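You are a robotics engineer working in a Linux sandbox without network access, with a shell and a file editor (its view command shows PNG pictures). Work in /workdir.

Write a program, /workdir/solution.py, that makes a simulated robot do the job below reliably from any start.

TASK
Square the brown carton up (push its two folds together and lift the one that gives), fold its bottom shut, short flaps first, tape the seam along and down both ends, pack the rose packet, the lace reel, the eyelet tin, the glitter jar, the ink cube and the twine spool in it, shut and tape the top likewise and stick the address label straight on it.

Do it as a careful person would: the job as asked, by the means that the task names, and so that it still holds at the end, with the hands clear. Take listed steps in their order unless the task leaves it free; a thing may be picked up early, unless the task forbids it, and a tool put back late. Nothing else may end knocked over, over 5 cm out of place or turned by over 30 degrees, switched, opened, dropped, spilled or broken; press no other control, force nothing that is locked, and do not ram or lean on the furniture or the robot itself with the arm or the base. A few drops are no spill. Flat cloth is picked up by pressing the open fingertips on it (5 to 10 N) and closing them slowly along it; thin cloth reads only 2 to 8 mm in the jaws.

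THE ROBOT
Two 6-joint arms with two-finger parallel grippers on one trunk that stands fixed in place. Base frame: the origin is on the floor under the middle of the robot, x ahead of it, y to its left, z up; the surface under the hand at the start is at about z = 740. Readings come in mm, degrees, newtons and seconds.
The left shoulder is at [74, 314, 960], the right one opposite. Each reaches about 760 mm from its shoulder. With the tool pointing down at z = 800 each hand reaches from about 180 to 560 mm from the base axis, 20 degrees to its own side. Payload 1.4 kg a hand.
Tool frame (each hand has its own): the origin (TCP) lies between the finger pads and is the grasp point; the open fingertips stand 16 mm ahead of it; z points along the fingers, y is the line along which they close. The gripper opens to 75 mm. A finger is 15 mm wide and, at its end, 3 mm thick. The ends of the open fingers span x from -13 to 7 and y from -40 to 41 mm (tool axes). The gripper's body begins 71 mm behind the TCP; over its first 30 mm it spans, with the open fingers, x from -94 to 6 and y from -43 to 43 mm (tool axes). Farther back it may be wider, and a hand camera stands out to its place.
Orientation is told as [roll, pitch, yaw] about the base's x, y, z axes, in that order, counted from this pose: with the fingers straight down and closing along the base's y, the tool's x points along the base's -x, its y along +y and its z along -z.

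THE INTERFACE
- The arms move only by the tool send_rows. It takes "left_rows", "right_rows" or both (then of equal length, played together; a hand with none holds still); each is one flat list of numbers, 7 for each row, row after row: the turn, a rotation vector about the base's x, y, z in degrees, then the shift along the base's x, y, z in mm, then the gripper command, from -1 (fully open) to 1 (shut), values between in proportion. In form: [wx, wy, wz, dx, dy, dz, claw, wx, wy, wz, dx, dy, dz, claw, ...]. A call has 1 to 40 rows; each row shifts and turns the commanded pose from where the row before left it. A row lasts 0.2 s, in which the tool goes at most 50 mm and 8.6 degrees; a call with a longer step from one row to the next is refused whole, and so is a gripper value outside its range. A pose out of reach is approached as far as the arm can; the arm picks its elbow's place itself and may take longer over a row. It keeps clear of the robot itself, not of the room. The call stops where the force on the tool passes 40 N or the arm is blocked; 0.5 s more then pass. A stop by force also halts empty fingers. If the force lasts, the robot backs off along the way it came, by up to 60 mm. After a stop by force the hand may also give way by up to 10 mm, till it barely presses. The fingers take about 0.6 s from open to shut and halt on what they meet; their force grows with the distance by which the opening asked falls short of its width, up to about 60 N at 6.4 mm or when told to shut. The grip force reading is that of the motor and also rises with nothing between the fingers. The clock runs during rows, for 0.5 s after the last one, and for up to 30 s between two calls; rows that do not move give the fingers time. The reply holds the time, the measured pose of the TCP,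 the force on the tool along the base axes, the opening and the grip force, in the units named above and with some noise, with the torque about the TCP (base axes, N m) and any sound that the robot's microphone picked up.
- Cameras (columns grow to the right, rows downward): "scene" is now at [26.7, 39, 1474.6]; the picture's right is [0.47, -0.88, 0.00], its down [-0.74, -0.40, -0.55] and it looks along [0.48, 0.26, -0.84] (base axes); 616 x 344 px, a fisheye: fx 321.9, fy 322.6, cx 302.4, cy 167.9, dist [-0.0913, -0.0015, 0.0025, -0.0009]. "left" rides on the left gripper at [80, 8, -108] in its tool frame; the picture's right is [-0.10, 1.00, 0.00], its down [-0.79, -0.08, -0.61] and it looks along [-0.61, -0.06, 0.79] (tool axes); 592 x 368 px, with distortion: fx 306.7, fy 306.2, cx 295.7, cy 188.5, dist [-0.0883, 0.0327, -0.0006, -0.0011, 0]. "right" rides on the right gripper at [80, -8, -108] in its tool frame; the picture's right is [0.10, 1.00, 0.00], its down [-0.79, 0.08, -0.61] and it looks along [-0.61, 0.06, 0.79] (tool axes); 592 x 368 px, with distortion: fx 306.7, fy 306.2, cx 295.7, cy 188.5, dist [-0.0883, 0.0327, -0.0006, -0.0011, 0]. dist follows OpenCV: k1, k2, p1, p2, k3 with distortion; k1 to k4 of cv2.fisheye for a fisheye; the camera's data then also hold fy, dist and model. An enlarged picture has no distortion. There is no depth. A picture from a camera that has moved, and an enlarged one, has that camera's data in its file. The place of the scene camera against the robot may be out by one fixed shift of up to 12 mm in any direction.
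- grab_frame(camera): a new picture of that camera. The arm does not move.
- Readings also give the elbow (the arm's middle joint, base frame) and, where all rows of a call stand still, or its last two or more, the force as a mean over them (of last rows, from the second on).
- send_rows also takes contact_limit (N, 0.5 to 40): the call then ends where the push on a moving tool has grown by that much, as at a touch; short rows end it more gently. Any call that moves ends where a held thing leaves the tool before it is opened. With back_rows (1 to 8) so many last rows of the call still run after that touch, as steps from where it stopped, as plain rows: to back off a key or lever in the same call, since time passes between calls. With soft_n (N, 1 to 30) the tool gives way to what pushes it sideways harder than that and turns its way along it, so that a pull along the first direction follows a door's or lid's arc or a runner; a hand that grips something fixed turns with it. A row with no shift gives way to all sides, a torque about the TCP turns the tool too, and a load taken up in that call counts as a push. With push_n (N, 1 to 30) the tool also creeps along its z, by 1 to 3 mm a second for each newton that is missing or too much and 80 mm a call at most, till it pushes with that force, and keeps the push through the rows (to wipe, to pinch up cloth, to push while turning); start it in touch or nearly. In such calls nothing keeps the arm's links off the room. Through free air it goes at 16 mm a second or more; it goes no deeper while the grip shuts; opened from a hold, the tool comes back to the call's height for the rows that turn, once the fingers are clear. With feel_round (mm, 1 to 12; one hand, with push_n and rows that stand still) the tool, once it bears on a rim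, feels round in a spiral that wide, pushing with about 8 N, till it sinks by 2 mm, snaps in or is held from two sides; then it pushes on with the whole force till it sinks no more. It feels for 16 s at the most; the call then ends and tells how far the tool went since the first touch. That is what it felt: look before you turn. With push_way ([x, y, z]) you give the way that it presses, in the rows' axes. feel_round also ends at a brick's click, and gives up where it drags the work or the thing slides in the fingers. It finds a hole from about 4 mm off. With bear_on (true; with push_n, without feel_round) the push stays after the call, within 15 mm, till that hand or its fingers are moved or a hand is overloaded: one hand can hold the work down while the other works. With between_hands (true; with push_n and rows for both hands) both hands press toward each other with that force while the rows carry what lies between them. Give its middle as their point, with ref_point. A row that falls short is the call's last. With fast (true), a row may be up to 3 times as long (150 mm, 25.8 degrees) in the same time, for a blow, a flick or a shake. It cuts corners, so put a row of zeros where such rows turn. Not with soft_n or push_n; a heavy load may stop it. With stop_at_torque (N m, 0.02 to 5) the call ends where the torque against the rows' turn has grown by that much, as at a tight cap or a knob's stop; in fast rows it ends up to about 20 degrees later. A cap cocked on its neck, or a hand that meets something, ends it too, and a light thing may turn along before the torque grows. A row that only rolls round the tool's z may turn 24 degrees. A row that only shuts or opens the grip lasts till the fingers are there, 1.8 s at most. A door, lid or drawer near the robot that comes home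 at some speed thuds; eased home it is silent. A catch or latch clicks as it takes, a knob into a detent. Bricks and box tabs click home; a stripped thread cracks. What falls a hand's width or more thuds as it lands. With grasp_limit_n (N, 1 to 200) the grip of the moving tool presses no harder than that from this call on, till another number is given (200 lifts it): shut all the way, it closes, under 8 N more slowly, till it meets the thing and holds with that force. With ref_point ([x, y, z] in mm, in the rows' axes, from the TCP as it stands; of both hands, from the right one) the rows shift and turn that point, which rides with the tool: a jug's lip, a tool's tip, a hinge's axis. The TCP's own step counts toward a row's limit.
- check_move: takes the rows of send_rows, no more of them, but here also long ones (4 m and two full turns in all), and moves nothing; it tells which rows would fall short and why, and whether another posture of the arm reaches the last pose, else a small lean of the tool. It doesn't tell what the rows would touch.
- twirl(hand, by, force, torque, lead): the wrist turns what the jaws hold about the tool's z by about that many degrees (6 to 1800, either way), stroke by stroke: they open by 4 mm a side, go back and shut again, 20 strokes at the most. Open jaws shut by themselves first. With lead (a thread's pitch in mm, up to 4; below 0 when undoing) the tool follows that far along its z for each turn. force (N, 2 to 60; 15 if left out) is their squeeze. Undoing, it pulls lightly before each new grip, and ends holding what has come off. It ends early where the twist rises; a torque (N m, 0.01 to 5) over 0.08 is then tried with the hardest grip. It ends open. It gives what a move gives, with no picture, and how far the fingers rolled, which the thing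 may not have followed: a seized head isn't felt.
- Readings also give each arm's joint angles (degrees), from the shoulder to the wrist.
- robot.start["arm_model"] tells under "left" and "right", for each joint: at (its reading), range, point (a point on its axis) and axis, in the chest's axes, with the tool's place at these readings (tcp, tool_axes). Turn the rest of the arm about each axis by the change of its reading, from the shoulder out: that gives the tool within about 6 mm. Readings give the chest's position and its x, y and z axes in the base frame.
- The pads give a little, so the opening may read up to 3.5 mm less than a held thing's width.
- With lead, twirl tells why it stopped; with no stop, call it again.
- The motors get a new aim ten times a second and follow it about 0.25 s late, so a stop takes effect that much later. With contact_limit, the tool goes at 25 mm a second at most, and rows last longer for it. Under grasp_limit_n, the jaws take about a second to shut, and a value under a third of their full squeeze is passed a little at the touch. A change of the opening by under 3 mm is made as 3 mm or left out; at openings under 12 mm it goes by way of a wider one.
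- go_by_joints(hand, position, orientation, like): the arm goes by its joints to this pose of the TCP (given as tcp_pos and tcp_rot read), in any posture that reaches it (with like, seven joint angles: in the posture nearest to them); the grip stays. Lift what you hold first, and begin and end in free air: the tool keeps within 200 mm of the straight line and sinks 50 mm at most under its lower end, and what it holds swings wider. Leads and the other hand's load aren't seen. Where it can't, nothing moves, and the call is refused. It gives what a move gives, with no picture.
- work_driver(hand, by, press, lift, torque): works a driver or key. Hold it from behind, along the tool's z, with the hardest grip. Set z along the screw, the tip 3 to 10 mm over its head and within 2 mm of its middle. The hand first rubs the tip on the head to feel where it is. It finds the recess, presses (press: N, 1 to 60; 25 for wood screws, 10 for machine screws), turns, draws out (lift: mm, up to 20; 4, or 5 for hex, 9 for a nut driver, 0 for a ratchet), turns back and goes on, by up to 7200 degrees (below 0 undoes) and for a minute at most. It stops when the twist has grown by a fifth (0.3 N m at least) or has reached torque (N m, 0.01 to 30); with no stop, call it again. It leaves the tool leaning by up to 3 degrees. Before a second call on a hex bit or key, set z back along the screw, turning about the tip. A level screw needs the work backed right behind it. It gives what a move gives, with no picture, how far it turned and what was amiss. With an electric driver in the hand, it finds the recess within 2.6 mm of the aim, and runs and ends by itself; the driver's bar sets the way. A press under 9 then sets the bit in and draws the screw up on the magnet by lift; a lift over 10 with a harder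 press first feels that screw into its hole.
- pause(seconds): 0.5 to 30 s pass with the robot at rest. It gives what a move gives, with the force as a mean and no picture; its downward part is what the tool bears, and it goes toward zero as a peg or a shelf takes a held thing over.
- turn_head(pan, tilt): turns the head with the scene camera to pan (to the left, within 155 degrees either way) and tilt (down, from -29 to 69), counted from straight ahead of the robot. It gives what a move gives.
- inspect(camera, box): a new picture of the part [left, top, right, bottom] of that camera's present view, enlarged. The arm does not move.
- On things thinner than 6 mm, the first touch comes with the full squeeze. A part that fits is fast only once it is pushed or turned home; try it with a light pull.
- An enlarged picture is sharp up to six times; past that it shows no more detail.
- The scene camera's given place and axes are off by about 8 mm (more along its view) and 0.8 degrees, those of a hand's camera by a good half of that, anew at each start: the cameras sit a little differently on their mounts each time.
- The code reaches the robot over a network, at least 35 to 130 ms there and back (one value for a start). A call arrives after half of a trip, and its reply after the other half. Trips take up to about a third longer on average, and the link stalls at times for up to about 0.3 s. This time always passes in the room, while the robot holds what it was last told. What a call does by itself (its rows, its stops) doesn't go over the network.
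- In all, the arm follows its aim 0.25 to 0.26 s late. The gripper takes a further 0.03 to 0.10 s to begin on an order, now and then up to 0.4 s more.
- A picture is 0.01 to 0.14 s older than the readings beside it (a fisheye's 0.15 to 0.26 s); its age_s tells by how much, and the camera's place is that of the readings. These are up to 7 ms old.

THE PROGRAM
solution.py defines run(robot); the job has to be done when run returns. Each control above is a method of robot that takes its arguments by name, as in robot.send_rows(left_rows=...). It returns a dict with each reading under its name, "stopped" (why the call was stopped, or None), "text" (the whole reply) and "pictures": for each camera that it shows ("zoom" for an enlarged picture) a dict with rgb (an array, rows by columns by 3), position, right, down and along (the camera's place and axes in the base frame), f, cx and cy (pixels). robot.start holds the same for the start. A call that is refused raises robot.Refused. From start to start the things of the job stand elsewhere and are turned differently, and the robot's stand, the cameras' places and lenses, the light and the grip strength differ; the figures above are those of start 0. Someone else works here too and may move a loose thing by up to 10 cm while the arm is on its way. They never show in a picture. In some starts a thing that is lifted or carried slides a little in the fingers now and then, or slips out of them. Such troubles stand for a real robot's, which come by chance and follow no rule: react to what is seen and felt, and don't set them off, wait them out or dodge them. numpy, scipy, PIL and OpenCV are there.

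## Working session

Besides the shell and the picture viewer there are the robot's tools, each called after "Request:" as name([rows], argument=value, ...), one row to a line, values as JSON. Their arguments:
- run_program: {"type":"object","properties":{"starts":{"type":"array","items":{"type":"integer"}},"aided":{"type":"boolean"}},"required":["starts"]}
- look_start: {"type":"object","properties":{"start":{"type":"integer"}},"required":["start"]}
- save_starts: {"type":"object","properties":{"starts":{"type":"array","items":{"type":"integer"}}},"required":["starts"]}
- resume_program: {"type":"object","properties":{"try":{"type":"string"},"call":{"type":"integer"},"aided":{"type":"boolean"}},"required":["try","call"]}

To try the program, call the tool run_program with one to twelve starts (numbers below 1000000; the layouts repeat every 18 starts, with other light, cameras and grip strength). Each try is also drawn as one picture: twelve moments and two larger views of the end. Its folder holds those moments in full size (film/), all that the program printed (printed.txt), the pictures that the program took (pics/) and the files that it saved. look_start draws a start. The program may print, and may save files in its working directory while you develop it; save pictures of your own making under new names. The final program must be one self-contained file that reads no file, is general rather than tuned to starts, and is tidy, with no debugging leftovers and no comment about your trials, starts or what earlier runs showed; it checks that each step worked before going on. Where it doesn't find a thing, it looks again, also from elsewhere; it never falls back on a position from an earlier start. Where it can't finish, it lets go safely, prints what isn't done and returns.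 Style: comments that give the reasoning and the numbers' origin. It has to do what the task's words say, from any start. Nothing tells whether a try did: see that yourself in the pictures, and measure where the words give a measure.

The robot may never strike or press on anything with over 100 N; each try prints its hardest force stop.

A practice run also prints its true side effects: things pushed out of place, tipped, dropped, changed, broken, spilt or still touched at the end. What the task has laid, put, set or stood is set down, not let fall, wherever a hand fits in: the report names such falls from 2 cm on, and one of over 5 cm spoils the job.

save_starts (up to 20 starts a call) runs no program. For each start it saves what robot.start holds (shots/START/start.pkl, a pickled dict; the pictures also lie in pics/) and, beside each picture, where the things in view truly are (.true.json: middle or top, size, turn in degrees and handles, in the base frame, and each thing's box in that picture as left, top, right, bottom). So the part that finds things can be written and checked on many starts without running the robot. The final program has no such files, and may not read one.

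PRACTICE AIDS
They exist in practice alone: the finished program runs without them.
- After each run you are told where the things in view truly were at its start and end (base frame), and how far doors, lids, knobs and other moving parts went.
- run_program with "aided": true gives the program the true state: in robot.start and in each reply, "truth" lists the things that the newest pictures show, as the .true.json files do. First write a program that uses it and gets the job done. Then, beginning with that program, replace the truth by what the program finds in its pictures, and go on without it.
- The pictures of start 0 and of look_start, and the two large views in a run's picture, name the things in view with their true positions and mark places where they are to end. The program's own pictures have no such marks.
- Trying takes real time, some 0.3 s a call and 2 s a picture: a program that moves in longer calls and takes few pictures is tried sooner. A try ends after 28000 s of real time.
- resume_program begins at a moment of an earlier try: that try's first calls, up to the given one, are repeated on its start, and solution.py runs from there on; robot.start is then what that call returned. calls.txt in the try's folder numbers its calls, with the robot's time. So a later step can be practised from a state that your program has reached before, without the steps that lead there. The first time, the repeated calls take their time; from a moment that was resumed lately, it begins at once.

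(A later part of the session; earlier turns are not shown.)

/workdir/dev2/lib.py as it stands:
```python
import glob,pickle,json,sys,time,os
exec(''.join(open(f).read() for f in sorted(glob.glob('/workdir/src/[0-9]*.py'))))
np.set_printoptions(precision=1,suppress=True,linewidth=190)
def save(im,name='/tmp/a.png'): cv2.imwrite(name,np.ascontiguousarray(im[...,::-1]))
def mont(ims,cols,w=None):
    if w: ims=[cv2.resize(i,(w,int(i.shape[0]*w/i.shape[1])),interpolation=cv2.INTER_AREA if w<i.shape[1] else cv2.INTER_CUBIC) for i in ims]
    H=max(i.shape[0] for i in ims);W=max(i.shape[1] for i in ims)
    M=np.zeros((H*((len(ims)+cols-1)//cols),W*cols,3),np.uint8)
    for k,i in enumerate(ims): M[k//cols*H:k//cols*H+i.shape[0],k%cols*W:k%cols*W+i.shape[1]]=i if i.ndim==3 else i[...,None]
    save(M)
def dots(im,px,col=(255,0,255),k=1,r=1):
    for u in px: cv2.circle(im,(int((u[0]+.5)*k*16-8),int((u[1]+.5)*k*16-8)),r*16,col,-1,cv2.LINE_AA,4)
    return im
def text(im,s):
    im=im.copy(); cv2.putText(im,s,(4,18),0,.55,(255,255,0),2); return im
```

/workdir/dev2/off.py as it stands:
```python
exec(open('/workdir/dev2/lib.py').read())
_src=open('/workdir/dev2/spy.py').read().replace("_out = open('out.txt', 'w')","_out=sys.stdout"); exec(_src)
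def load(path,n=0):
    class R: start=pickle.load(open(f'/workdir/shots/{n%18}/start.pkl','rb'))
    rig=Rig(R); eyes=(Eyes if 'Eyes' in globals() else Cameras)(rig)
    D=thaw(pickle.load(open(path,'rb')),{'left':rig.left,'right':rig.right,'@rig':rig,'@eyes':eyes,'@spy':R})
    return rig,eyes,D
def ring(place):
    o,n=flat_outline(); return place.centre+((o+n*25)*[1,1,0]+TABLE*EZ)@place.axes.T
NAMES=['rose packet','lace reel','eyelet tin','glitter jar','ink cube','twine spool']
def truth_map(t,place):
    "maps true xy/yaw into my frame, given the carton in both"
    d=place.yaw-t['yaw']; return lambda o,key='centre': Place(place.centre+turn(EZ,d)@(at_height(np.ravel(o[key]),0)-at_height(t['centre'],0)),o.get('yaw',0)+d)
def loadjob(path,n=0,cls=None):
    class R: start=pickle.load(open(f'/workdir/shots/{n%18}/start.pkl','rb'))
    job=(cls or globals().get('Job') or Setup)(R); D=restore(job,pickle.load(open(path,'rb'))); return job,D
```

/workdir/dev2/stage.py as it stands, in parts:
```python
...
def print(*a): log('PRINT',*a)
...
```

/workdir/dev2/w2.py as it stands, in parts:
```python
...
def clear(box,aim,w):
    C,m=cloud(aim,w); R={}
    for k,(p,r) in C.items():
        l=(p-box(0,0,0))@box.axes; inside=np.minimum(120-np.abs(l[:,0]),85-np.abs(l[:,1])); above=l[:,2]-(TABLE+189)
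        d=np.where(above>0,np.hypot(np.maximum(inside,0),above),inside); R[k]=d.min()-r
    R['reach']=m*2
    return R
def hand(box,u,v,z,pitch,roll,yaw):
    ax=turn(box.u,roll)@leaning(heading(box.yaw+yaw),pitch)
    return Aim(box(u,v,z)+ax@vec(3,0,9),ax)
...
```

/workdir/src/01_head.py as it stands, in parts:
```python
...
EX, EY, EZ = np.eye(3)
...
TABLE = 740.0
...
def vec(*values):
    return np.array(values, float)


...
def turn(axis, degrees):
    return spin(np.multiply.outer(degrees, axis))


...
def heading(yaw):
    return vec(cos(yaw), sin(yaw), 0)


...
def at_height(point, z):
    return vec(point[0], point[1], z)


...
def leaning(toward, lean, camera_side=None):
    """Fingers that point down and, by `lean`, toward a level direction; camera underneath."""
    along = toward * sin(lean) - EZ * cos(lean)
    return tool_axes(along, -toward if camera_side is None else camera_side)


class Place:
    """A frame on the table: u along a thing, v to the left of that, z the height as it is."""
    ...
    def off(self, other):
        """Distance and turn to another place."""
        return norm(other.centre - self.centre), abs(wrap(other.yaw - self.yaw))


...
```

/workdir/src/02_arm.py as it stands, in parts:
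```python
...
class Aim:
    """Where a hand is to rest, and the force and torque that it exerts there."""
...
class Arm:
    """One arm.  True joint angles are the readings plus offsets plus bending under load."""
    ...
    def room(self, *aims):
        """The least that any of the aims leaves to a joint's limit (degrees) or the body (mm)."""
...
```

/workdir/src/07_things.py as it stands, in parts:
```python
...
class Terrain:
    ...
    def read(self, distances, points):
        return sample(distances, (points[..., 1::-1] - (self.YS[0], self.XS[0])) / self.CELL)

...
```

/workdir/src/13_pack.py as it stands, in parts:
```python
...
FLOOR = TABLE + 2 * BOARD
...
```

```bash
cd /workdir; cat > /tmp/r1.py <<'E'
exec(open('/workdir/dev2/off.py').read())
arm=Arm('right',-1)
for R in (480,500,520,540,560,580,600,620,640,660):
    P=at_height(arm.points[0],0)+R*heading(15)+(TABLE+26)*EZ
    row=[]
    for roll in (0,10,20):
      ok=[]
      for dy in range(-120,121,5):
        for p in range(0,51,5):
            h=heading(15+dy)
            ax=turn(h,-roll*np.sign(dy))@leaning(h,p)
            ax2=turn(h,roll*np.sign(dy))@leaning(h,p)
            if max(arm.room(Aim(P+a@vec(3,0,9),a),Aim(P+a@vec(3,0,9)+30*EZ,a)) for a in (ax,ax2))>2: ok.append(dy); break
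      row.append((min(ok),max(ok)) if ok else None)
    print(R,row)
E
python3 /tmp/r1.py; (python3 dev2/p1.py 0 1 2 3 4 5 6 7 8 > /tmp/p1a.txt 2>&1 &  python3 dev2/p1.py 9 10 11 12 13 14 15 16 17 > /tmp/p1b.txt 2>&1; wait); cat /tmp/p1a.txt /tmp/p1b.txt
```

```text
480 [(-120, 120), (-120, 120), (-115, 115)]
500 [(-120, 120), (-120, 120), (-115, 115)]
520 [(-120, 120), (-115, 115), (-115, 115)]
540 [(-115, 115), (-115, 115), (-115, 115)]
560 [(-70, 70), (-115, 115), (-115, 115)]
580 [(-65, 65), (-115, 115), (-115, 115)]
600 [(-60, 60), (-70, 70), (-115, 115)]
620 [(-50, 50), (-65, 65), (-115, 115)]
640 [(-45, 45), (-55, 55), (-70, 70)]
660 [(-35, 35), (-50, 50), (-60, 60)]
0 [402.  30.] -10.0 ool:l30 ket:l0 2s ket[0] eel[0] tin[0] ube[25] jar[25] ool[0]
1 [418. -10.] -45.0 tin:l0 DRAGr40(44,12) 2s ket[25] eel[0] tin[0] ube[0] jar[0] ool[30]
Traceback (most recent call last):
  File "/workdir/dev2/p1.py", line 34, in <module>
    job=surveyed(n,Fake); job.ev=[]; job.rig.travel=lambda *a:None; t=time.time()
  File "/workdir/dev2/p1.py", line 10, in surveyed
    rig,eyes,D=load(f'/workdir/dev2/S/S{n}.pkl',n); job=cls(rig.robot); eyes=job.eyes; eyes.corrected=lambda v:v; eyes.latest['scene']=D['whole']
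               ~~~~^^^^^^^^^^^^^^^^^^^^^^^^^^^^^^^
  File "<string>", line 6, in load
FileNotFoundError: [Errno 2] No such file or directory: '/workdir/dev2/S/S2.pkl'
Traceback (most recent call last):
  File "/workdir/dev2/p1.py", line 34, in <module>
    job=surveyed(n,Fake); job.ev=[]; job.rig.travel=lambda *a:None; t=time.time()
  File "/workdir/dev2/p1.py", line 10, in surveyed
    rig,eyes,D=load(f'/workdir/dev2/S/S{n}.pkl',n); job=cls(rig.robot); eyes=job.eyes; eyes.corrected=lambda v:v; eyes.latest['scene']=D['whole']
               ~~~~^^^^^^^^^^^^^^^^^^^^^^^^^^^^^^^
  File "<string>", line 6, in load
FileNotFoundError: [Errno 2] No such file or directory: '/workdir/dev2/S/S9.pkl'
```

```bash
cd /workdir; ls dev2 dev2/S 2>&1 | tr '\n' ' '; ls -d runs/*/D.pkl runs/*/survey.pkl runs/*/k_find.pkl | tr '\n' ' '; ls shots; cat src/07_things.py
```

```text
dev2: 10_flat_before_ledge.py.txt 10_flat_ledge.py.txt S c1.py c2.py c3.py c4.py c5.py c6.py c7.py c8.py e.py ed.py lay.py lg lib.py mk.py mk.sh off.py p1.py s1.py s2.py sim.py spy.py stage.py sv.py t1.py t2.py t3.py v.py w1.py w2.py w3.py w4.py  dev2/S: S0.pkl S1.pkl S14.pkl S17.pkl S4.pkl runs/011_start0/D.pkl runs/017_start0/D.pkl runs/051_start0/D.pkl runs/051_start1/D.pkl runs/051_start14/D.pkl runs/051_start17/D.pkl runs/051_start4/D.pkl runs/053_start0/D.pkl runs/053_start4/D.pkl runs/054_start11/D.pkl runs/054_start8/D.pkl runs/073_start1/k_find.pkl runs/073_start7/k_find.pkl runs/074_start1/k_find.pkl runs/074_start7/k_find.pkl runs/075_start1/k_find.pkl runs/075_start7/k_find.pkl runs/080_start1/k_find.pkl runs/080_start2/k_find.pkl runs/081_start3/k_find.pkl runs/081_start4/k_find.pkl runs/088_start14/k_find.pkl runs/088_start14/survey.pkl runs/088_start5/k_find.pkl runs/088_start5/survey.pkl runs/089_start22/k_find.pkl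 runs/089_start22/survey.pkl runs/089_start26/k_find.pkl runs/089_start26/survey.pkl 0
1
10
11
12
13
14
15
16
17
2
3
4
5
6
7
8
9


# --------------------------------------------------------------------------- loose things

# Colours as Cameras.hues gives them (the table is zero): the mean, and how far from it counts.
WHITE = vec((0.17, -0.12, 0.55), (0.12, 0.12, 0.28))
PALE = vec((0.19, -0.11, 0.20), (0.12, 0.11, 0.70))
TEAL = vec((-0.30, -0.09, -0.10), (0.20, 0.14, 0.80))
PINK = vec((0.55, -0.29, 0.08), (0.18, 0.14, 0.45))
GOLD = vec((0.45, 0.65, -0.25), (0.25, 0.33, 0.70))
PURPLE = vec((0.57, -0.80, -0.60), (0.33, 0.40, 1.00))
GLARING_PURPLE = vec((0.40, -0.62, -0.30), (0.30, 0.38, 1.00))
WOOD = vec((0.41, 0.25, 0.07), (0.14, 0.15, 0.40))
RED = vec((1.25, -0.08, -0.90), (0.42, 0.25, 0.90))
GLARING_RED = vec((1.05, -0.08, -0.70), (0.50, 0.21, 1.10))
BOARD_COLOUR = vec((0.42, 0.21, -0.50), (0.20, 0.19, 3.00))
BLACK = vec((0.20, -0.15, -1.50), (0.25, 0.20, 0.75))


class Patch:
    """A level disc (size: radius) or rectangle (size: half sides) of one colour on a thing."""

    def __init__(self, colour, height, size, centre=(0, 0), hole=None):
        self.colour, self.height, self.size, self.centre, self.hole = colour, height, size, centre, hole
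        self.radius = norm(vec(*centre)) + norm(np.atleast_1d(size))

    def pattern(self, cells, cell):
        """Weights that score 1 where the patch has its colour and a 4 mm rim round it has not."""
        def beyond(size):
            return norm(cells - self.centre) - size if np.isscalar(size) else (np.abs(cells - self.centre) - size).max(-1)

        outward = beyond(self.size)
        if self.hole is not None:
            outward = np.maximum(outward, -beyond(self.hole))
        inside = np.clip(0.5 - outward / cell, 0, 1)
        rim = np.clip(0.5 - (outward - 4) / cell, 0, 1) - inside
        inside *= 0.1 + np.exp(np.minimum(outward, 0) / 4)        # the edge tells most about the place
        return (inside / inside.sum() - rim / rim.sum()).astype(np.float32)


class Thing:
    """Something to be found and handled.

    It looks the same when turned by `symmetry` (0 if round).  A match has to score `least`,
    which is about two thirds of what it scores in plain view.  A hand's camera looks for the
    patches `close_up`, if there are any.
    """

    def __init__(self, name, size, symmetry, least, patches, close_up=None):
        self.name, self.size, self.symmetry = name, vec(*size), symmetry
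        self.least, self.patches, self.close_up = least, patches, close_up or patches
        self.hard_to_see = False
        self.least_room = 1           # that a grasp must leave; it grows when the hand has met something
        self.radius = norm(self.size[:2]) / 2 if symmetry else size[0] / 2
        self.height = size[2]
        self.place = None

    def outline(self, place):
        """Points round its foot."""
        square = vec(*[point for point in itertools.product((-1, 0, 1), (-1, 0, 1), [0]) if any(point)])
        return place(0, 0, TABLE + 10) + (square if self.symmetry else unit(square)) * self.size / 2 @ place.axes.T

    def blocks(self, place=None):
        """A box round it, or two crossed ones for a round thing."""
        place, half = place or self.place, self.size / 2
        if self.symmetry:
            return [Block(place(0, 0, TABLE + half[2]), place.axes, half)]
        return [Block(place(0, 0, TABLE + half[2]), turn(EZ, yaw), half * (0.95, 0.5, 1)) for yaw in (0, 60, 120)]


class Gun(Thing):
    """The tape gun on its side.  Its frame: the handle's middle, u toward the roller."""

    def blocks(self, place=None):
        place = place or self.place
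        parts = ((3, 0, 65, 13), (127, 28, 50, 50), (205, -16, 42, 32), (52, 38, 18, 28))
        return [Block(place(u, v, TABLE + 29), place.axes, (a, b, 29)) for u, v, a, b in parts]


def things_of_the_job():
    """Sizes and marks as measured in pictures."""
    return (
        Thing("rose packet", (85, 52, 34), 180, 0.45,
              [Patch(WHITE, 34, (37, 21)), Patch(TEAL, 34, (42.5, 26), hole=(37, 21))]),
        Thing("lace reel", (54, 54, 26), 0, 0.57, [Patch(WHITE, 26, 17.5), Patch(PINK, 26, 27, hole=17.5)]),
        Thing("eyelet tin", (52, 52, 26), 0, 0.6, [Patch(PALE, 26, 25.5)]),
        Thing("ink cube", (50, 50, 24), 90, 0.28, [Patch(PURPLE, 24, (25, 25)), Patch(PURPLE, 2, (25, 25))],
              [Patch(GLARING_PURPLE, 24, (25, 25)), Patch(GLARING_PURPLE, 2, (25, 25))]),
        Thing("glitter jar", (45, 45, 39), 0, 0.52, [Patch(WHITE, 40, 16), Patch(GOLD, 40, 22.5, hole=16)],
              [Patch(PALE, 40, 16), Patch(GOLD, 40, 22.5, hole=16)]),
        Thing("twine spool", (46, 46, 38), 0, 0.65, [Patch(WOOD, 38, 23)]),
        Gun("tape gun", (307, 125, 58), 360, 0.45,
            [Patch(RED, 57, 36, (127, 27.5)), Patch(BLACK, 55, 12.5, (233, -33)), Patch(RED, 42, (62, 12), (3, 0))],
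            [Patch(GLARING_RED, 57, 36, (127, 27.5)), Patch(GLARING_RED, 42, (62, 12), (3, 0))]),
        Thing("address label", (114, 76, 75), 180, 0.55, [Patch(WHITE, 75, (57, 38))]))


class Terrain:
    """Where the table ends and where it holds things that are none of the job's."""

    XS, YS, CELL = np.arange(120, 880, 4), np.arange(-860, 620, 4), 4
    HEIGHT = TABLE + 62               # of the stapler, the tallest of those near the work

    def __init__(self, eyes, survey, known):
        points = grid(self.XS, self.YS, [TABLE])[:, :, 0]
        bare = eyes.is_table(survey, eyes.plan_view(survey, self.XS, self.YS)).astype(np.uint8)
        table = np.zeros_like(bare)
        cv2.fillConvexPoly(table, cv2.convexHull(cv2.findNonZero(cv2.morphologyEx(bare, cv2.MORPH_OPEN, np.ones((7, 7))))), 1)
        for block in known:
            grown = Block(block.centre, block.axes, block.half + 8)
            bare |= np.isfinite(grown.entry(survey.position, points - survey.position))
        others = cv2.morphologyEx((1 - bare) & (table | (points[..., 0] > 620)), cv2.MORPH_OPEN, np.ones((4, 4)))
        self.to_edge, self.to_others = (self.CELL * (cv2.distanceTransform(free, cv2.DIST_L2, 5) - 0.5)
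                                        for free in (table, 1 - others))
        self.near_edge = float(points[:, np.abs(self.YS + 50) < 200][table[:, np.abs(self.YS + 50) < 200] > 0, 0].min())

    def read(self, distances, points):
        return sample(distances, (points[..., 1::-1] - (self.YS[0], self.XS[0])) / self.CELL)

    def distance(self, points):
        return np.hypot(np.maximum(self.read(self.to_others, points), 0), np.maximum(points[..., 2] - self.HEIGHT, 0))


class Eyes(Cameras):
    """Finds things in pictures."""

    def likeness(self, view, rgb, colour):
        spread = colour[1] * ((1.25, 1.25, 2.2) if view.arm else 1)         # a hand shades what it looks at
        return 1 / (1 + (((self.hues(view, rgb) - colour[0]) / spread)**2).sum(-1)**3).astype(np.float32)

    def match(self, view, thing, centre, reach, cell, yaws, base=TABLE, taken=()):
        """Lays each patch's plane out flat and slides the patch over it: best score and place."""
        patches = thing.close_up if view.arm else thing.patches
        span = int(max(patch.radius for patch in patches) / cell) + int(6 / cell)
        ticks = [np.arange(-n - span, n + span + 1) * cell for n in (np.ones(2) * reach / cell).astype(int)]
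        xs, ys = centre[0] + ticks[0], centre[1] + ticks[1]
        cells = grid(*[np.arange(-span, span + 1) * cell] * 2)
        letters = np.ones((1 + 2 * int(1.6 / cell),) * 2)         # closing wipes out the print
        maps = [cv2.morphologyEx(self.likeness(view, self.plan_view(view, xs, ys, base + patch.height), patch.colour),
                                 cv2.MORPH_CLOSE, letters) for patch in patches]
        spots = grid(xs[span:-span], ys[span:-span], [TABLE])[:, :, 0]
        free = np.ones(spots.shape[:2], bool)
        for block in taken:
            free &= block.distance(spots) > 10
        best = (-1, None)
        for yaw in yaws:
            own = cells @ Place(ZERO, yaw).axes[:2, :2]
            scores = free * np.mean([cv2.matchTemplate(image, patch.pattern(own, cell), cv2.TM_CCORR)
                                     for image, patch in zip(maps, patches)], 0)
            if scores.max() > best[0]:
                best = scores.max(), Place(spots[np.unravel_index(scores.argmax(), free.shape)], yaw)
        return best

    def find(self, view, thing, centre, reach, yaws=None, base=TABLE, taken=()):
        """A thing's place within `reach` of a point, coarsely and then finely; None if not there."""
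        size = max(patch.radius for patch in thing.patches)
        step = 200 / size if thing.symmetry else 0                # degrees that move its rim 3.5 mm
        low, high = yaws or (0, thing.symmetry)
        place = self.match(view, thing, centre, reach, 2, np.arange(low, high + 0.1, step or 1), base, taken)[1]
        for reach, cell, part in ((5, 1, 0.33), (2, 0.5, 0.1)):
            turns = np.unique(place.yaw + step * part * np.arange(-3, 4))
            score, place = self.match(view, thing, place.centre, reach, cell, turns, base)
        self.score = score
        return place if score > thing.least * (0.8 if view.arm else 1) else None

    def contour(self, view, carton):
        """The carton's outline in a view: plate numbers, points in the plates' frames, and for each
        the way along the edge and the way out.  Only points that nothing hides or backs are kept."""
        plates, rows = carton.plates(), []
        for number, plate in enumerate(plates):
            eye = (view.position - plate.centre) @ plate.axes
            for along, out, side, face in itertools.product((0, 1), (0, 1), (-1, 1), (-1, 1)):
                if along != out and (eye[out] * side > plate.half[out]) != (eye[2] * face > plate.half[2]):
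                    count = int(plate.half[along] / 4)
                    points = np.zeros((count, 3)) + plate.half * (side * np.eye(3)[out] + face * EZ)
                    points[:, along] = np.linspace(4 - plate.half[along], plate.half[along] - 4, count)
                    rows += [np.r_[number, point, np.eye(3)[along], side * np.eye(3)[out] + face * EZ] for point in points]
        rows = np.array(rows)
        points, tangents, normals = on_plates(plates, rows)
        pixels, across = across_edges(view, points, tangents, 0.3 * normals)
        rays = view.rays(pixels + 2 * across)
        clear = np.isinf([plate.entry(view.position, view.rays(pixels + k * across)) for plate in plates for k in (2, 7)]).all(0)
        for arm in self.rig.arms:
            centres, radii = arm.balls(arm.joints)
            clear &= (norm(np.cross(rays[:, None], centres - view.position)) > radii + 6).all(1)
        return rows[clear & view.shows(points, 8)]

    def fit_carton(self, view, carton, loose, reach, most_twist):
        """Shifts, turns and bends the carton's model onto its outline; also tells what share of that fits."""
        board = cv2.GaussianBlur(self.likeness(view, cv2.GaussianBlur(view.rgb, (0, 0), 0.8), BOARD_COLOUR), (0, 0), 0.8)

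        def outline(model, rows):
            points, tangents, normals = on_plates(model.plates(), rows)
            return across_edges(view, points, tangents, 0.3 * normals)

        rows = self.contour(view, carton)
        points, across = on_plates(carton.plates(), rows)[0], outline(carton, rows)[1]
        shifts = grid(*[np.arange(-reach, reach + 1, 5)] * 2, [0]).reshape(-1, 1, 3)
        best = (-1, None)
        for twist in np.linspace(-most_twist, most_twist, max(11, most_twist // 3 + 1)):
            pixels = view.pixels(carton.place.centre + (points - carton.place.centre) @ turn(EZ, twist).T + shifts)
            scores = (sample(board, pixels - 7 * across) * (1 - sample(board, pixels + 7 * across))).sum(1)
            if scores.max() > best[0]:
                best = scores.max(), carton.but(place=carton.place.moved((*shifts[scores.argmax(), 0, :2], twist)))
        carton, values = best[1], np.zeros(8)
        spreads = vec(15, 15, 5, *[15 if name in loose else 1 for name in ("corner", "short", "short", "long", "long")])
        for pixel_reach in (25, 16, 9, 5, 3):
            rows = self.contour(view, carton.varied(values))
            pixels, across = outline(carton.varied(values), rows)
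            steps = np.arange(-pixel_reach - 2, pixel_reach + 2.1, 0.5)
            offsets, heights = steepest(-np.gradient(profiles(board, pixels, across, steps), 0.5, axis=1), steps, pixel_reach)
            good = (heights > 0.12) & (np.abs(offsets) < pixel_reach)
            if good.sum() < 20:
                return 0, None
            found = (pixels + offsets[:, None] * across)[good]
            values = fit(lambda v: ((view.pixels(on_plates(carton.varied(v).plates(), rows[good])[0]) - found) * across[good]).sum(1),
                         values, spreads, pixel_reach / 2.5, rounds=2)
        self.score, self.seen = good.mean(), (view, pixels, good)
        return good.mean(), carton.varied(values)

    def survey(self, low=(170, -820), high=(830, 570)):
        """Enlarged scene pictures of a part of the table, joined as if seen straight down."""
        counts = np.ceil(np.subtract(high, low) / 380).astype(int)
        xs, ys = (np.linspace(a, b, n + 1) for a, b, n in zip(low, high, counts))
        return self.stitch([self.take(around=grid(xs[i:i + 2] + (-15, 15), ys[j:j + 2] + (-15, 15), [TABLE]).reshape(-1, 3))
                            for i in range(counts[0]) for j in range(counts[1])], low, high)

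    def stitch(self, tiles, low, high, cell=0.7):
        xs, ys = np.arange(low[0], high[0] + 90, cell), np.arange(low[1] - 60, high[1] + 60, cell)
        rgb = 0
        for view in [self.corrected(self.latest["scene"])] + tiles:
            plan = self.plan_view(view, xs, ys)
            rgb = np.where(plan.any(-1, keepdims=True), plan, rgb)
        x, y, z = view.position
        joined = View(dict(rgb=rgb, position=view.position, right=EY, down=EX, along=-EZ, f=(z - TABLE) / cell,
                           cx=(y - ys[0]) / cell, cy=(x - xs[0]) / cell))
        joined.camera, joined.arm = "scene", None
        return joined
```

```bash
cd /workdir; grep -h "truly\|found" runs/088_start14/out.txt runs/089_start26/out.txt runs/088_start5/out.txt | cut -c1-230; grep -h "@ shorts\|@ longs\|@ pushed\|@ set" runs/089_start26/out.txt | cut -c1-200; cat src/05_carton.py
```

```text
  found eyelet tin 475 [24.7 56.4  0. ] score 0.68
  truly |  tin [21.  58.4 -1. ] 7
  found lace reel 510 [-22.3  55.6   0. ] score 0.76
  truly | reel [-25.1  33.9  -1. ] 5 |  tin [22.9 59.2 -1. ] 7
  found lace reel 524 [-33.5  55.5   0. ] score 0.78
  truly | reel [-31.1  56.2  -1. ] 6 |  tin [23.  58.8  0. ] 7
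  found rose packet 554 [ -0.  -60.5   0. ] score 0.62
  truly | cket [ -3. -58.   0.] 0 | reel [-31.3  57.2  -1. ] 6 |  tin [22.9 59.8 -1. ] 7
  found twine spool 578 [-15.   -5.4   0. ] score 0.68
  truly | cket [ -3.8 -59.1   0. ] 0 | reel [-31.4  58.2  -1. ] 6 |  tin [22.1 58.6 -1. ] 7 | pool [-18.8  -2.6  -1. ] 5
  found glitter jar 603 None score 0.40
  truly | cket [ -3.8 -59.1   0. ] 0 | reel [-31.4  58.2  -1. ] 6 |  tin [23.  58.8 -1. ] 7 |  jar [20.2 -0.2 -1.5] 7 | pool [-27.7  -3.9  -1. ] 6
  found ink cube 666 None score 0.19
  found lace reel 497 [-29.5  56.    0. ] score 0.77
  truly | reel [-15.   57.3  -3. ] 0
  found lace reel 525 [-30.6  54.5   0. ] score 0.75
  truly | reel [-14.   56.5  -3. ] 0
  found lace reel 556 [-29.9  53.8   0. ] score 0.76
  truly | reel [-15.   56.3  -3. ] 0
  found eyelet tin 603 [36.3 59.6  0. ] score 0.87
  truly | reel [-14.   58.5  -3. ] 0 |  tin [37.7 46.7  0. ] 0
  found eyelet tin 641 [35.6 54.9  0. ] score 0.89
  truly | reel [-14.   58.3  -3. ] 0 |  tin [39.  56.3  0. ] 0
  found eyelet tin 656 [29.5 53.4  0. ] score 0.88
  truly | reel [-14.   58.5  -3. ] 0 |  tin [38.  55.7  0. ] 0
  found rose packet 703 [  6.1 -60.    0. ] score 0.75
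  truly | cket [  2. -56.   0.] 0 | reel [-15.   57.7  -3. ] 0 |  tin [38.  55.7  0. ] 0
  found twine spool 731 [-11.5  -0.5   0. ] score 0.72
  truly | cket [  2. -57.   0.] 0 | reel [-15.   57.7  -3. ] 0 |  tin [38.  55.7  0. ] 0 | pool [-16.    1.7  -2. ] 5
  found glitter jar 761 [21.  -1.4  0. ] score 0.56
  truly | cket [  1. -58.   0.] 0 | reel [-15.   57.7  -3. ] 0 |  tin [38.  55.7  0. ] 0 |  jar [19.   2.3 -1.5] 6 | pool [-29.    1.5  -1. ] 6
  found ink cube 789 [ 0.  -0.5  0. ] score 0.44
  truly | cket [  1. -58.   0.] 0 | reel [-15.   57.7  -3. ] 0 |  tin [38.  55.7  0. ] 0 | cube [-2.  2. 38.] 2 |  jar [19.   2.3 -1.5] 6 | pool [-29.    1.5  -1. ] 6
  found eyelet tin 495 [17.9 56.5  0. ] score 0.77
  truly |  tin [15.  59.3 -1. ] 5
  found lace reel 525 [-14.1  56.    0. ] score 0.72
  truly | reel [-20.3  18.6  -1. ] 4 |  tin [14.9 59.2 -1. ] 6
  found lace reel 539 [-19.2  58.2   0. ] score 0.73
  truly | reel [-20.8  22.3  -1. ] 5 |  tin [15.9 59.6 -1. ] 6
  @ shorts 270 t556 [311.0, -36.0, 876.0] -91.0 90 rbf=158.1 lbf=159.2 lw=89.1 rw=89.1 | l [ 0.7 -0.8 -0.6] F[-1. -2.  0.] w0.0 | r [1.  1.3 0.9] F[-1.  1.  1.] w0.0
  @ longs 315 t664 [392.0, -138.0, 876.0] -1.0 90 fbf=90.4 bbf=90.4 lbf=96.7 rbf=96.1 lw=87.7 rw=87.7 | l [-0.3  5.  -0. ] F[-2.  7. 14.] w0.0 | r [-1.1 -5.9 -0.8] F[-1. -5. 11.] w0.0
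  @ longs 325 t691 [392.0, -137.0, 876.0] -1.0 90 bbf=90.4 rbf=96.1 lbf=96.7 fbf=51.4 rw=87.7 lw=87.7 | l [0.  2.2 0.6] F[-2.  3. 10.] w0.0
  @ longs 328 t699 [392.0, -137.0, 876.0] -1.0 90 fbf=90.4 bbf=90.4 rbf=96.1 lbf=96.7 rw=87.7 lw=87.7 | l [0.1 1.8 0.6] F[-2.  2. 11.] w0.0 | r [-1.1 -1.4 -0.2] F[2. 0. 8.] w0.0
  @ set 480 t1002 [265.0, -27.0, 792.0] 89.0 90 bbf=90.3 rbf=91.2 lbf=93 rw=87.8 lw=87.8 | l [ 0.8 -0.1  0.3] F[-1.  0.  1.] w53.3
  @ pushed 487 t1016 [266.0, -26.0, 792.0] 89.0 90 bbf=90.3 rbf=90 lbf=93 rw=87.8 lw=87.8 | l [-0.4 -0.2 -1.1] F[-1.  2.  0.] w0.0
  @ pushed 493 t1025 [266.0, -15.0, 792.0] 91.0 90 bbf=90.3 lbf=92.9 lw=87.8 rbf=90 rw=87.8 | l [ 0.1 -0.3 -0.1] F[ 2. -2. -0.] w0.0
  @ pushed 521 t1081 [266.0, -18.0, 792.0] 92.0 90 bbf=90.2 lbf=92.8 fbf=90.2 lw=87.8 rbf=90 rw=87.8 | l [-0.2  0.4 -1.2] F[ 2. -4. -0.] w0.0
  @ pushed 552 t1139 [265.0, -18.0, 792.0] 92.0 90 bbf=90.2 lbf=92.8 fbf=90.2 lw=87.8 rbf=90 rw=87.8 | l [-0.1  0.3  0.7] F[-1.  1. -2.] w0.0
  @ set 590 t1210 [264.0, -31.0, 792.0] 89.0 90 lbf=90.5 bbf=90.2 lw=87.8 rbf=89.9 rw=87.8 | l [ 1.9 -1.4  1. ] F[0. 0. 0.] w51.1
  @ pushed 599 t1225 [278.0, -33.0, 792.0] 92.0 90 bbf=90.2 lbf=89.9 lw=87.8 rbf=89.9 rw=87.8 | l [0.7 0.3 0.1] F[ 4. -4. -2.] w0.0
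  @ pushed 629 t1283 [265.0, -31.0, 792.0] 90.0 90 bbf=90.2 lbf=89.9 fbf=90.1 lw=87.8 rbf=89.9 rw=87.8 | l [-0.3 -0.  -0.4] F[ 0. -0. -1.] w0.0
  @ pushed 637 t1293 [265.0, -27.0, 792.0] 90.0 90 lbf=89.9 lw=87.8 bbf=90.1 fbf=90.1 rbf=89.9 | l [ 2.6 -1.8  2.2] F[-3.  2.  4.] w0.0
  @ pushed 652 t1321 [265.0, -17.0, 792.0] 92.0 90 lbf=89.9 lw=87.8 bbf=90.1 fbf=90.1 | l [ 1.2  0.5 -0.6] F[ 1. -2.  1.] w0.0
  @ set 691 t1392 [264.0, -28.0, 792.0] 89.0 90 bbf=90.1 lbf=89.8 rbf=89.8 lw=87.8 rw=87.8 | l [0.8 0.2 1. ] F[ 1. -2.  3.] w51.4
  @ pushed 699 t1407 [264.0, -28.0, 792.0] 89.0 90 bbf=90.1 lbf=89.8 rbf=89.8 lw=87.8 rw=87.8 | l [ 0.1 -1.   1. ] F[-2.  2.  0.] w0.0
  @ set 726 t1450 [264.0, -28.0, 792.0] 89.0 90 bbf=90.1 rbf=89.8 lbf=89.8 rw=87.8 lw=87.8 | l [ 1.  -1.5  1.2] F[-3.  3.  0.] w45.1
  @ set 756 t1502 [264.0, -28.0, 792.0] 89.0 90 bbf=90.1 lbf=89.8 lw=87.8 rbf=89.8 | l [ 1.1 -2.2  1.9] F[-4.  2.  5.] w43.7
  @ set 784 t1546 [264.0, -28.0, 792.0] 89.0 90 bbf=90.1 rbf=89.8 lbf=89.8 rw=87.8 | l [ 0.8 -0.9  0.7] F[-1.  2.  0.] w49.6
  @ shorts 801 t1592 [264.0, -28.0, 792.0] 89.0 90 rtf=160.9 ltf=139.2 rw=87.8 lw=87.8 rbf=89.7 lbf=89.7 bbf=90 fbf=90 | l [ 5.3 -0.7 -3.6] F[ 1. -3.  2.] w0.0 | r [ 7.4 20.5  6.4] F[-1.  7.  6.] w0.0
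  @ longs 827 t1659 [403.0, -64.0, 792.0] 176.0 90 ftf=90.5 btf=90.6 ltf=94 rtf=98 fbf=90 bbf=90 | l [ 4.4 10.3  0.1] F[ 2. 13. 22.] w0.0 | r [-3.  -7.1 -0.5] F[-3. -8. 14.] w0.0
  @ longs 837 t1686 [403.0, -64.0, 792.0] 176.0 90 ftf=90.3 ltf=90 rtf=98 btf=51.9 fbf=90 rbf=89.7 rw=89.4 | r [-0.9 -0.3  0.7] F[ 0. -0.  8.] w0.0
  @ longs 840 t1694 [403.0, -64.0, 792.0] 176.0 90 ftf=90.3 btf=90.3 ltf=90.1 rtf=98 fbf=90 bbf=90 | l [4.5 4.7 0.9] F[ 1.  7. 17.] w0.0 | r [-0.8 -0.3  0.6] F[-0. -0.  7.] w0.0


# ----------------------------------------------------------------------------- the carton

# Measured in pictures: inner length and width, the board, the walls' heights and the flaps.
LENGTH, WIDTH, BOARD = 240.0, 170.0, 3.5
LONG_WALL, SHORT_WALL, FLAP = 101.0, 94.0, 86.5
FLAP_SLIT = 3.0                       # each flap ends this far short of the corners


class Carton:
    """The carton as twelve plates.

    Lying, its place is the middle of the wall that it lies on, with u from the left fold to
    the right one and the bottom flaps at -v.  Standing, its place is its middle, u along it.
    `corner` is the angle between the walls at the left fold, `short` and `long` are how far
    the upper flaps are folded in; the lower ones are open or shut.  `on_end` is the standing
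    carton after a quarter turn about v.
    """

    on_end = False

    def __init__(self, place, lying=False, corner=90.0, shut_below=False, short=(0, 0), long=(0, 0)):
        self.place, self.lying, self.corner, self.shut_below = place, lying, corner, shut_below
        self.short, self.long = tuple(short), tuple(long)

    def but(self, **changes):
        other = copy.copy(self)
        vars(other).update(changes)
        return other

    def varied(self, values):
        """Changed in x, y, yaw, the corner, the two short flaps and the two long ones."""
        return self.but(place=self.place.moved(values), corner=self.corner + values[3],
                        short=tuple(self.short + values[4:6]), long=tuple(self.long + values[6:8]))

    @property
    def middle(self):
        """Height of the middle of the standing carton's walls."""
        return TABLE + LONG_WALL / 2 + (BOARD / 2 if self.shut_below else FLAP)

    @property
    def rim(self):
        """Height of the hinges of the upper long flaps."""
        return self.middle + LONG_WALL / 2

    @property
    def top(self):
        return self.rim + BOARD / 2

    def plates(self):
        u, v = self.place.u, self.place.v
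        if self.lying:
            tube, side = -v, u * cos(self.corner) + EZ * sin(self.corner)
            first = self.place(-LENGTH / 2, 0, TABLE + BOARD)
        else:
            tube, side = EZ, u * cos(self.corner) + v * sin(self.corner)
            first = self.place(0, 0, self.middle) - u * LENGTH / 2 - side * WIDTH / 2
        corners = first + np.cumsum([ZERO, u * LENGTH, side * WIDTH, -u * LENGTH], 0)
        plates = []
        for i, folded in enumerate((self.long[0], self.short[1], self.long[1], self.short[0])):
            edge = corners[(i + 1) % 4] - corners[i]
            along, height = unit(edge), (LONG_WALL, SHORT_WALL)[i % 2]
            outward = np.cross(along, tube)
            centre = corners[i] + edge / 2 + outward * BOARD / 2
            plates.append(Block(centre, np.c_[along, tube, outward], (norm(edge) / 2, height / 2, BOARD / 2)))
            for end, angle in ((1, folded), (-1, 90 * self.shut_below)):
                way = end * tube * cos(angle) - outward * sin(angle)
                plates.append(Block(centre + end * tube * height / 2 + way * FLAP / 2,
                                    np.c_[along, way, np.cross(along, way)],
                                    (norm(edge) / 2 - FLAP_SLIT, FLAP / 2, BOARD / 2)))
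        if self.on_end:
            tipped, old, new = turn(v, 90), self.place(0, 0, self.middle), self.place(0, 0, TABLE + LENGTH / 2 + BOARD)
            return [Block(new + tipped @ (plate.centre - old), tipped @ plate.axes, plate.half) for plate in plates]
        return plates


def on_plates(plates, rows):
    """Rows of plate number, point, tangent and normal, taken from the plates' frames to the base's."""
    numbers = rows[:, 0].astype(int)
    axes = np.array([plate.axes for plate in plates])[numbers]
    points, tangents, normals = np.einsum("nij,nkj->kni", axes, rows[:, 1:].reshape(-1, 3, 3))
    return points + np.array([plate.centre for plate in plates])[numbers], tangents, normals
```

```bash
cd /workdir; cat > /tmp/w5.py <<'E'
exec(open('/workdir/dev2/w2.py').read().split("if __name__")[0])
for st in ((345,-25),(365,20)):
  box=Place(vec(*st,0),-90); print(st)
  for H,w,u,v in((38,52,-17,-1),(38,52,-23,-1),(38,52,-27,-1),(26,60,0,6),(39,52,27,-1),(62,56,0,0),(88,58,0,0)):
    res=[]
    for y in (-45,-30,-15,0,15,30,45):
        best=max((min(clear(box,hand(box,u,v,FLOOR+H-8,p,r,y),w).values()),p,r) for p in range(-10,26,2) for r in (-4,0,4,8))
        c=clear(box,hand(box,u,v,FLOOR+H-8,best[1],best[2],y),w)
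        res.append('%d:%3.0f(%d,%d,%s)'%(y,*best,min(c,key=c.get)[:3]))
    print(H,u,v,*res)
E
python3 /tmp/w5.py
```

```text
(345, -25)
38 -17 -1 -45: -6(14,4,bas) -30:  5(6,-4,bas) -15:  7(0,0,j5) 0:  4(0,0,cam) 15:  5(0,4,cam) 30:  8(2,8,cam) 45: -1(12,0,bas)
38 -23 -1 -45: -6(14,4,bas) -30:  4(4,-4,bas) -15:  6(-2,4,j5) 0:  2(-2,0,cam) 15:  3(-2,4,cam) 30:  6(-2,8,bas) 45: -1(12,0,bas)
38 -27 -1 -45: -6(14,4,bas) -30:  2(2,-4,bas) -15:  3(-4,-4,j5) 0:  2(-4,8,j5) 15:  3(-4,8,cam) 30:  5(-2,8,cam) 45: -1(6,4,bas)
26 0 6 -45: -6(14,8,bas) -30:  5(18,4,cam) -15: 11(8,4,cam) 0:  7(6,8,j5) 15:  9(6,8,j5) 30:  6(14,8,cam) 45: -4(20,0,bas)
39 27 -1 -45: -6(14,4,bas) -30:  6(16,0,bas) -15: 19(20,0,bas) 0: 21(14,4,rai) 15: 18(18,0,bas) 30: 14(24,0,cam) 45: -1(12,0,bas)
62 0 0 -45: -7(14,4,cam) -30:  6(16,0,bas) -15: 17(4,-4,bas) 0: 21(0,8,cam) 15: 20(0,8,bas) 30: 12(10,8,cam) 45: -2(14,0,cam)
88 0 0 -45: -7(14,4,bas) -30:  5(18,0,cam) -15: 16(4,-4,bas) 0: 26(-2,0,rai) 15: 19(0,8,bas) 30: 11(10,8,bas) 45: -2(14,0,bas)
(365, 20)
38 -17 -1 -45: -6(14,4,bas) -30:  3(4,-4,j5) -15:  9(0,0,cam) 0:  4(0,8,cam) 15:  6(-2,8,j5) 30:  8(2,8,cam) 45: -1(12,0,bas)
38 -23 -1 -45: -6(14,4,bas) -30:  3(4,-4,j5) -15:  7(-2,4,cam) 0:  2(-4,4,j5) 15:  6(-4,8,j5) 30:  5(0,8,cam) 45: -1(12,0,bas)
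38 -27 -1 -45: -6(14,4,bas) -30:  2(2,-4,bas) -15:  6(-4,0,j5) 0:  2(-4,8,cam) 15:  3(-4,8,cam) 30:  5(-2,8,cam) 45: -1(6,4,bas)
26 0 6 -45: -6(14,8,bas) -30:  3(22,8,bas) -15: 10(6,4,j5) 0:  9(6,8,cam) 15: 11(6,8,cam) 30:  6(14,8,cam) 45: -4(20,0,bas)
39 27 -1 -45: -6(14,4,bas) -30:  6(24,4,bas) -15: 15(24,4,bas) 0: 21(14,4,rai) 15: 18(18,4,bas) 30: 14(24,0,cam) 45: -1(12,0,bas)
62 0 0 -45: -7(14,4,cam) -30:  6(16,0,bas) -15: 17(4,-4,bas) 0: 21(0,8,cam) 15: 20(0,8,bas) 30: 12(10,8,cam) 45: -2(14,0,cam)
88 0 0 -45: -7(14,4,bas) -30:  5(18,0,cam) -15: 16(4,-4,bas) 0: 26(-2,0,rai) 15: 19(0,8,bas) 30: 11(10,8,bas) 45: -2(14,0,bas)
```

```bash
cd /workdir; cat > /tmp/w6.py <<'E'
exec(open('/workdir/dev2/w2.py').read().split("if __name__")[0])
for st in ((345,-25),(365,20)):
  box=Place(vec(*st,0),-90); print(st)
  for H,w,u,v in((35,52,0,6),(35,52,0,14),(34,58,3,-12),(36,51,-10,3),(24,56,36,9),(61,58,-4,33),(61,60,-4,-33)):
    print(H,u,v)
    for r in (-14,-10,-6,-2,0,4,8,12,16):
        c=[min(clear(box,hand(box,u,v,FLOOR+H-8,p,r,0),w).values()) for p in range(-4,27,2)]
        if max(c)>2: print('   roll',r,' '.join('%3.0f'%x for x in c))
E
python3 /tmp/w6.py; echo "pitch     "  $(seq -4 2 26); cat dev2/ed.py
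```

```text
(345, -25)
35 0 6
   roll -2 -27 -21 -10  -6   0  -1   2   2  -1  -4  -7 -10 -13 -16 -19 -21
   roll 0 -27 -21 -11  -5   3   6   6   2  -1  -4  -7 -10 -13 -16 -19 -21
   roll 4 -29 -19 -13  -2   5   9   6   2  -1  -4  -7 -10 -13 -16 -19 -21
   roll 8 -26 -20  -9   1   6   9   6   2  -1  -4  -7 -10 -13 -16 -19 -21
   roll 12 -28 -22 -11   1   7   9   6   2  -1  -4  -7 -10 -13 -16 -19 -21
   roll 16 -29 -23 -13   2   8   9   6   2  -1  -4  -7 -10 -13 -16 -19 -21
35 0 14
   roll -2 -26 -20 -14 -15  -9 -10   0   2  -1  -4  -7 -10 -13 -16 -19 -21
   roll 0 -27 -21 -11  -8  -2   1   4   2  -1  -4  -7 -10 -13 -16 -19 -21
   roll 4 -28 -18 -12  -1   6   9   6   2  -1  -4  -7 -10 -13 -16 -19 -21
   roll 8 -26 -20  -9   1   6   9   6   2  -1  -4  -7 -10 -13 -16 -19 -21
   roll 12 -27 -21 -10   2   8   9   6   2  -1  -4  -7 -10 -13 -16 -19 -21
   roll 16 -28 -18 -12   2   8   9   6   2  -1  -4  -7 -10 -13 -16 -19 -21
34 3 -12
   roll -6 -32 -24 -18 -12  -1  -0   1   4   2  -1  -4  -7 -10 -13 -16 -18
   roll -2 -31 -25 -15  -9   0   5   9   5   2  -1  -4  -7 -10 -13 -16 -18
   roll 0 -32 -26 -16 -10   1   6   9   5   2  -1  -4  -7 -10 -13 -16 -18
   roll 4 -33 -23 -17  -7   1   7   9   5   2  -1  -4  -7 -10 -13 -16 -18
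   roll 8 -34 -25 -14  -8   4   8   7   5   2  -1  -4  -7 -10 -13 -16 -18
   roll 12 -32 -26 -16  -4   3   3   2   2   1  -1  -4  -7 -10 -13 -16 -18
36 -10 3
   roll 0 -17  -7  -1   3   3  -1  -4  -8 -11 -14 -17 -20 -23 -26 -29 -31
   roll 4 -18  -8   0   6   3  -1  -4  -8 -11 -14 -17 -20 -23 -26 -29 -31
   roll 8 -16 -10   1   7   3  -1  -4  -8 -11 -14 -17 -20 -23 -26 -29 -31
   roll 12 -17  -7  -1   7   3  -1  -4  -8 -11 -14 -17 -20 -23 -26 -29 -31
   roll 16 -19  -8   1   6   3  -1  -4  -8 -11 -14 -17 -20 -23 -26 -29 -31
24 36 9
   roll -2 -67 -61 -55 -46 -40 -30 -24 -12  -6   1   2   3   5   7   7   8
   roll 0 -67 -61 -53 -47 -37 -31 -25 -13  -1   3   6   8  10  11  12  13
   roll 4 -68 -60 -54 -45 -39 -32 -21  -9   3   7  11  17  20  20  17  15
   roll 8 -69 -61 -55 -46 -40 -29 -17   0   5   9  14  18  22  20  17  15
   roll 12 -68 -62 -53 -47 -37 -30 -11   1   6  10  15  18  21  20  17  15
   roll 16 -69 -63 -54 -48 -38 -27 -12   2   6  11  15  16  15  15  14  14
61 -4 33
   roll 8   5   5   6   6   6   5   2  -2  -5  -8 -11 -14 -17 -20 -23 -25
   roll 12   9  10  10  10   9   5   2  -2  -5  -8 -11 -14 -17 -20 -23 -25
   roll 16  13  14  15  13   9   5   2  -2  -5  -8 -11 -14 -17 -20 -23 -25
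61 -4 -33
   roll -14 -14  -9   1   5   6   5   2  -2  -5  -8 -11 -14 -17 -20 -23 -25
   roll -10 -16  -5   3   7   7   5   2  -2  -5  -8 -11 -14 -17 -20 -23 -25
   roll -6  -7   3   3   3   3   3   2  -2  -5  -8 -11 -14 -17 -20 -23 -25
(365, 20)
35 0 6
   roll -2 -22 -16 -11 -12  -6  -7  -2   2  -1  -4  -7 -10 -13 -16 -19 -21
   roll 0 -23 -17  -6  -5  -0   1   4   2  -1  -4  -7 -10 -13 -16 -19 -21
   roll 4 -25 -14  -8   4   9   9   6   2  -1  -4  -7 -10 -13 -16 -19 -21
   roll 8 -22 -16  -4   3  10   9   6   2  -1  -4  -7 -10 -13 -16 -19 -21
   roll 12 -23 -12   0   4  11   9   6   2  -1  -4  -7 -10 -13 -16 -19 -21
   roll 16 -25 -14  -1   6  11   9   6   2  -1  -4  -7 -10 -13 -16 -19 -21
35 0 14
   roll 0 -23 -17 -13 -14  -9  -3   2   2  -1  -4  -7 -10 -13 -16 -19 -21
   roll 4 -24 -13  -7   4   4   6   6   2  -1  -4  -7 -10 -13 -16 -19 -21
   roll 8 -21 -15  -3   4  11   9   6   2  -1  -4  -7 -10 -13 -16 -19 -21
   roll 12 -23 -11   1   5  12   9   6   2  -1  -4  -7 -10 -13 -16 -19 -21
   roll 16 -24 -13   0   6  12   9   6   2  -1  -4  -7 -10 -13 -16 -19 -21
34 3 -12
   roll -2 -27 -21 -15  -4   2   7   8   5   2  -1  -4  -7 -10 -13 -16 -18
   roll 0 -28 -22 -11  -5   2   9   9   5   2  -1  -4  -7 -10 -13 -16 -18
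   roll 4 -29 -19 -13  -1   5  12   9   5   2  -1  -4  -7 -10 -13 -16 -18
   roll 8 -27 -21  -9   1   6   8   7   5   2  -1  -4  -7 -10 -13 -16 -18
   roll 12 -28 -22 -11   2   3   3   2   2   1  -1  -4  -7 -10 -13 -16 -18
36 -10 3
   roll 0 -13  -2  -2   0   2  -1  -4  -8 -11 -14 -17 -20 -23 -26 -29 -31
   roll 4 -10  -4   3   7   3  -1  -4  -8 -11 -14 -17 -20 -23 -26 -29 -31
   roll 8 -11  -5   4   7   3  -1  -4  -8 -11 -14 -17 -20 -23 -26 -29 -31
   roll 12 -13  -1   5   7   3  -1  -4  -8 -11 -14 -17 -20 -23 -26 -29 -31
   roll 16 -14  -3   4   7   3  -1  -4  -8 -11 -14 -17 -20 -23 -26 -29 -31
24 36 9
   roll -2 -63 -57 -51 -42 -36 -25 -19 -15 -10 -11  -5   1   1   2   2   3
   roll 0 -64 -58 -49 -43 -37 -26 -20  -7  -4   2   3   4   5   7   8   8
   roll 4 -65 -57 -51 -40 -34 -28 -16  -2   4   8  12  13  14  16  17  15
   roll 8 -64 -58 -52 -42 -36 -24 -11   2   6  11  15  18  22  20  17  15
   roll 12 -65 -59 -49 -43 -32 -19  -5   3   8  12  15  18  21  20  17  15
   roll 16 -66 -60 -51 -44 -33 -19  -5   3   9  12  15  16  15  15  14  14
61 -4 33
   roll 8   5   5   6   6   6   5   2  -2  -5  -8 -11 -14 -17 -20 -23 -25
   roll 12   9  10  10  10   9   5   2  -2  -5  -8 -11 -14 -17 -20 -23 -25
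   roll 16  13  14  15  13   9   5   2  -2  -5  -8 -11 -14 -17 -20 -23 -25
61 -4 -33
   roll -14 -15  -4  -4   1   1   4   2  -2  -5  -8 -11 -14 -17 -20 -23 -25
   roll -10 -12   1   7   7   7   5   2  -2  -5  -8 -11 -14 -17 -20 -23 -25
   roll -6  -8   3   3   3   3   3   2  -2  -5  -8 -11 -14 -17 -20 -23 -25
pitch      -4 -2 0 2 4 6 8 10 12 14 16 18 20 22 24 26
def sub(f,a,b,n=1):
    f=f if '/' in f else '/workdir/src/'+f
    s=open(f).read(); assert s.count(a)>=1,(f,a[:60]); open(f,'w').write(s.replace(a,b) if n==0 else s.replace(a,b,n))
def cut(f,a,z,b):
    "replace from a up to (not including) z"
    f=f if '/' in f else '/workdir/src/'+f
    s=open(f).read(); i=s.index(a); j=s.index(z,i+1) if z else len(s); open(f,'w').write(s[:i]+b+s[j:])
```

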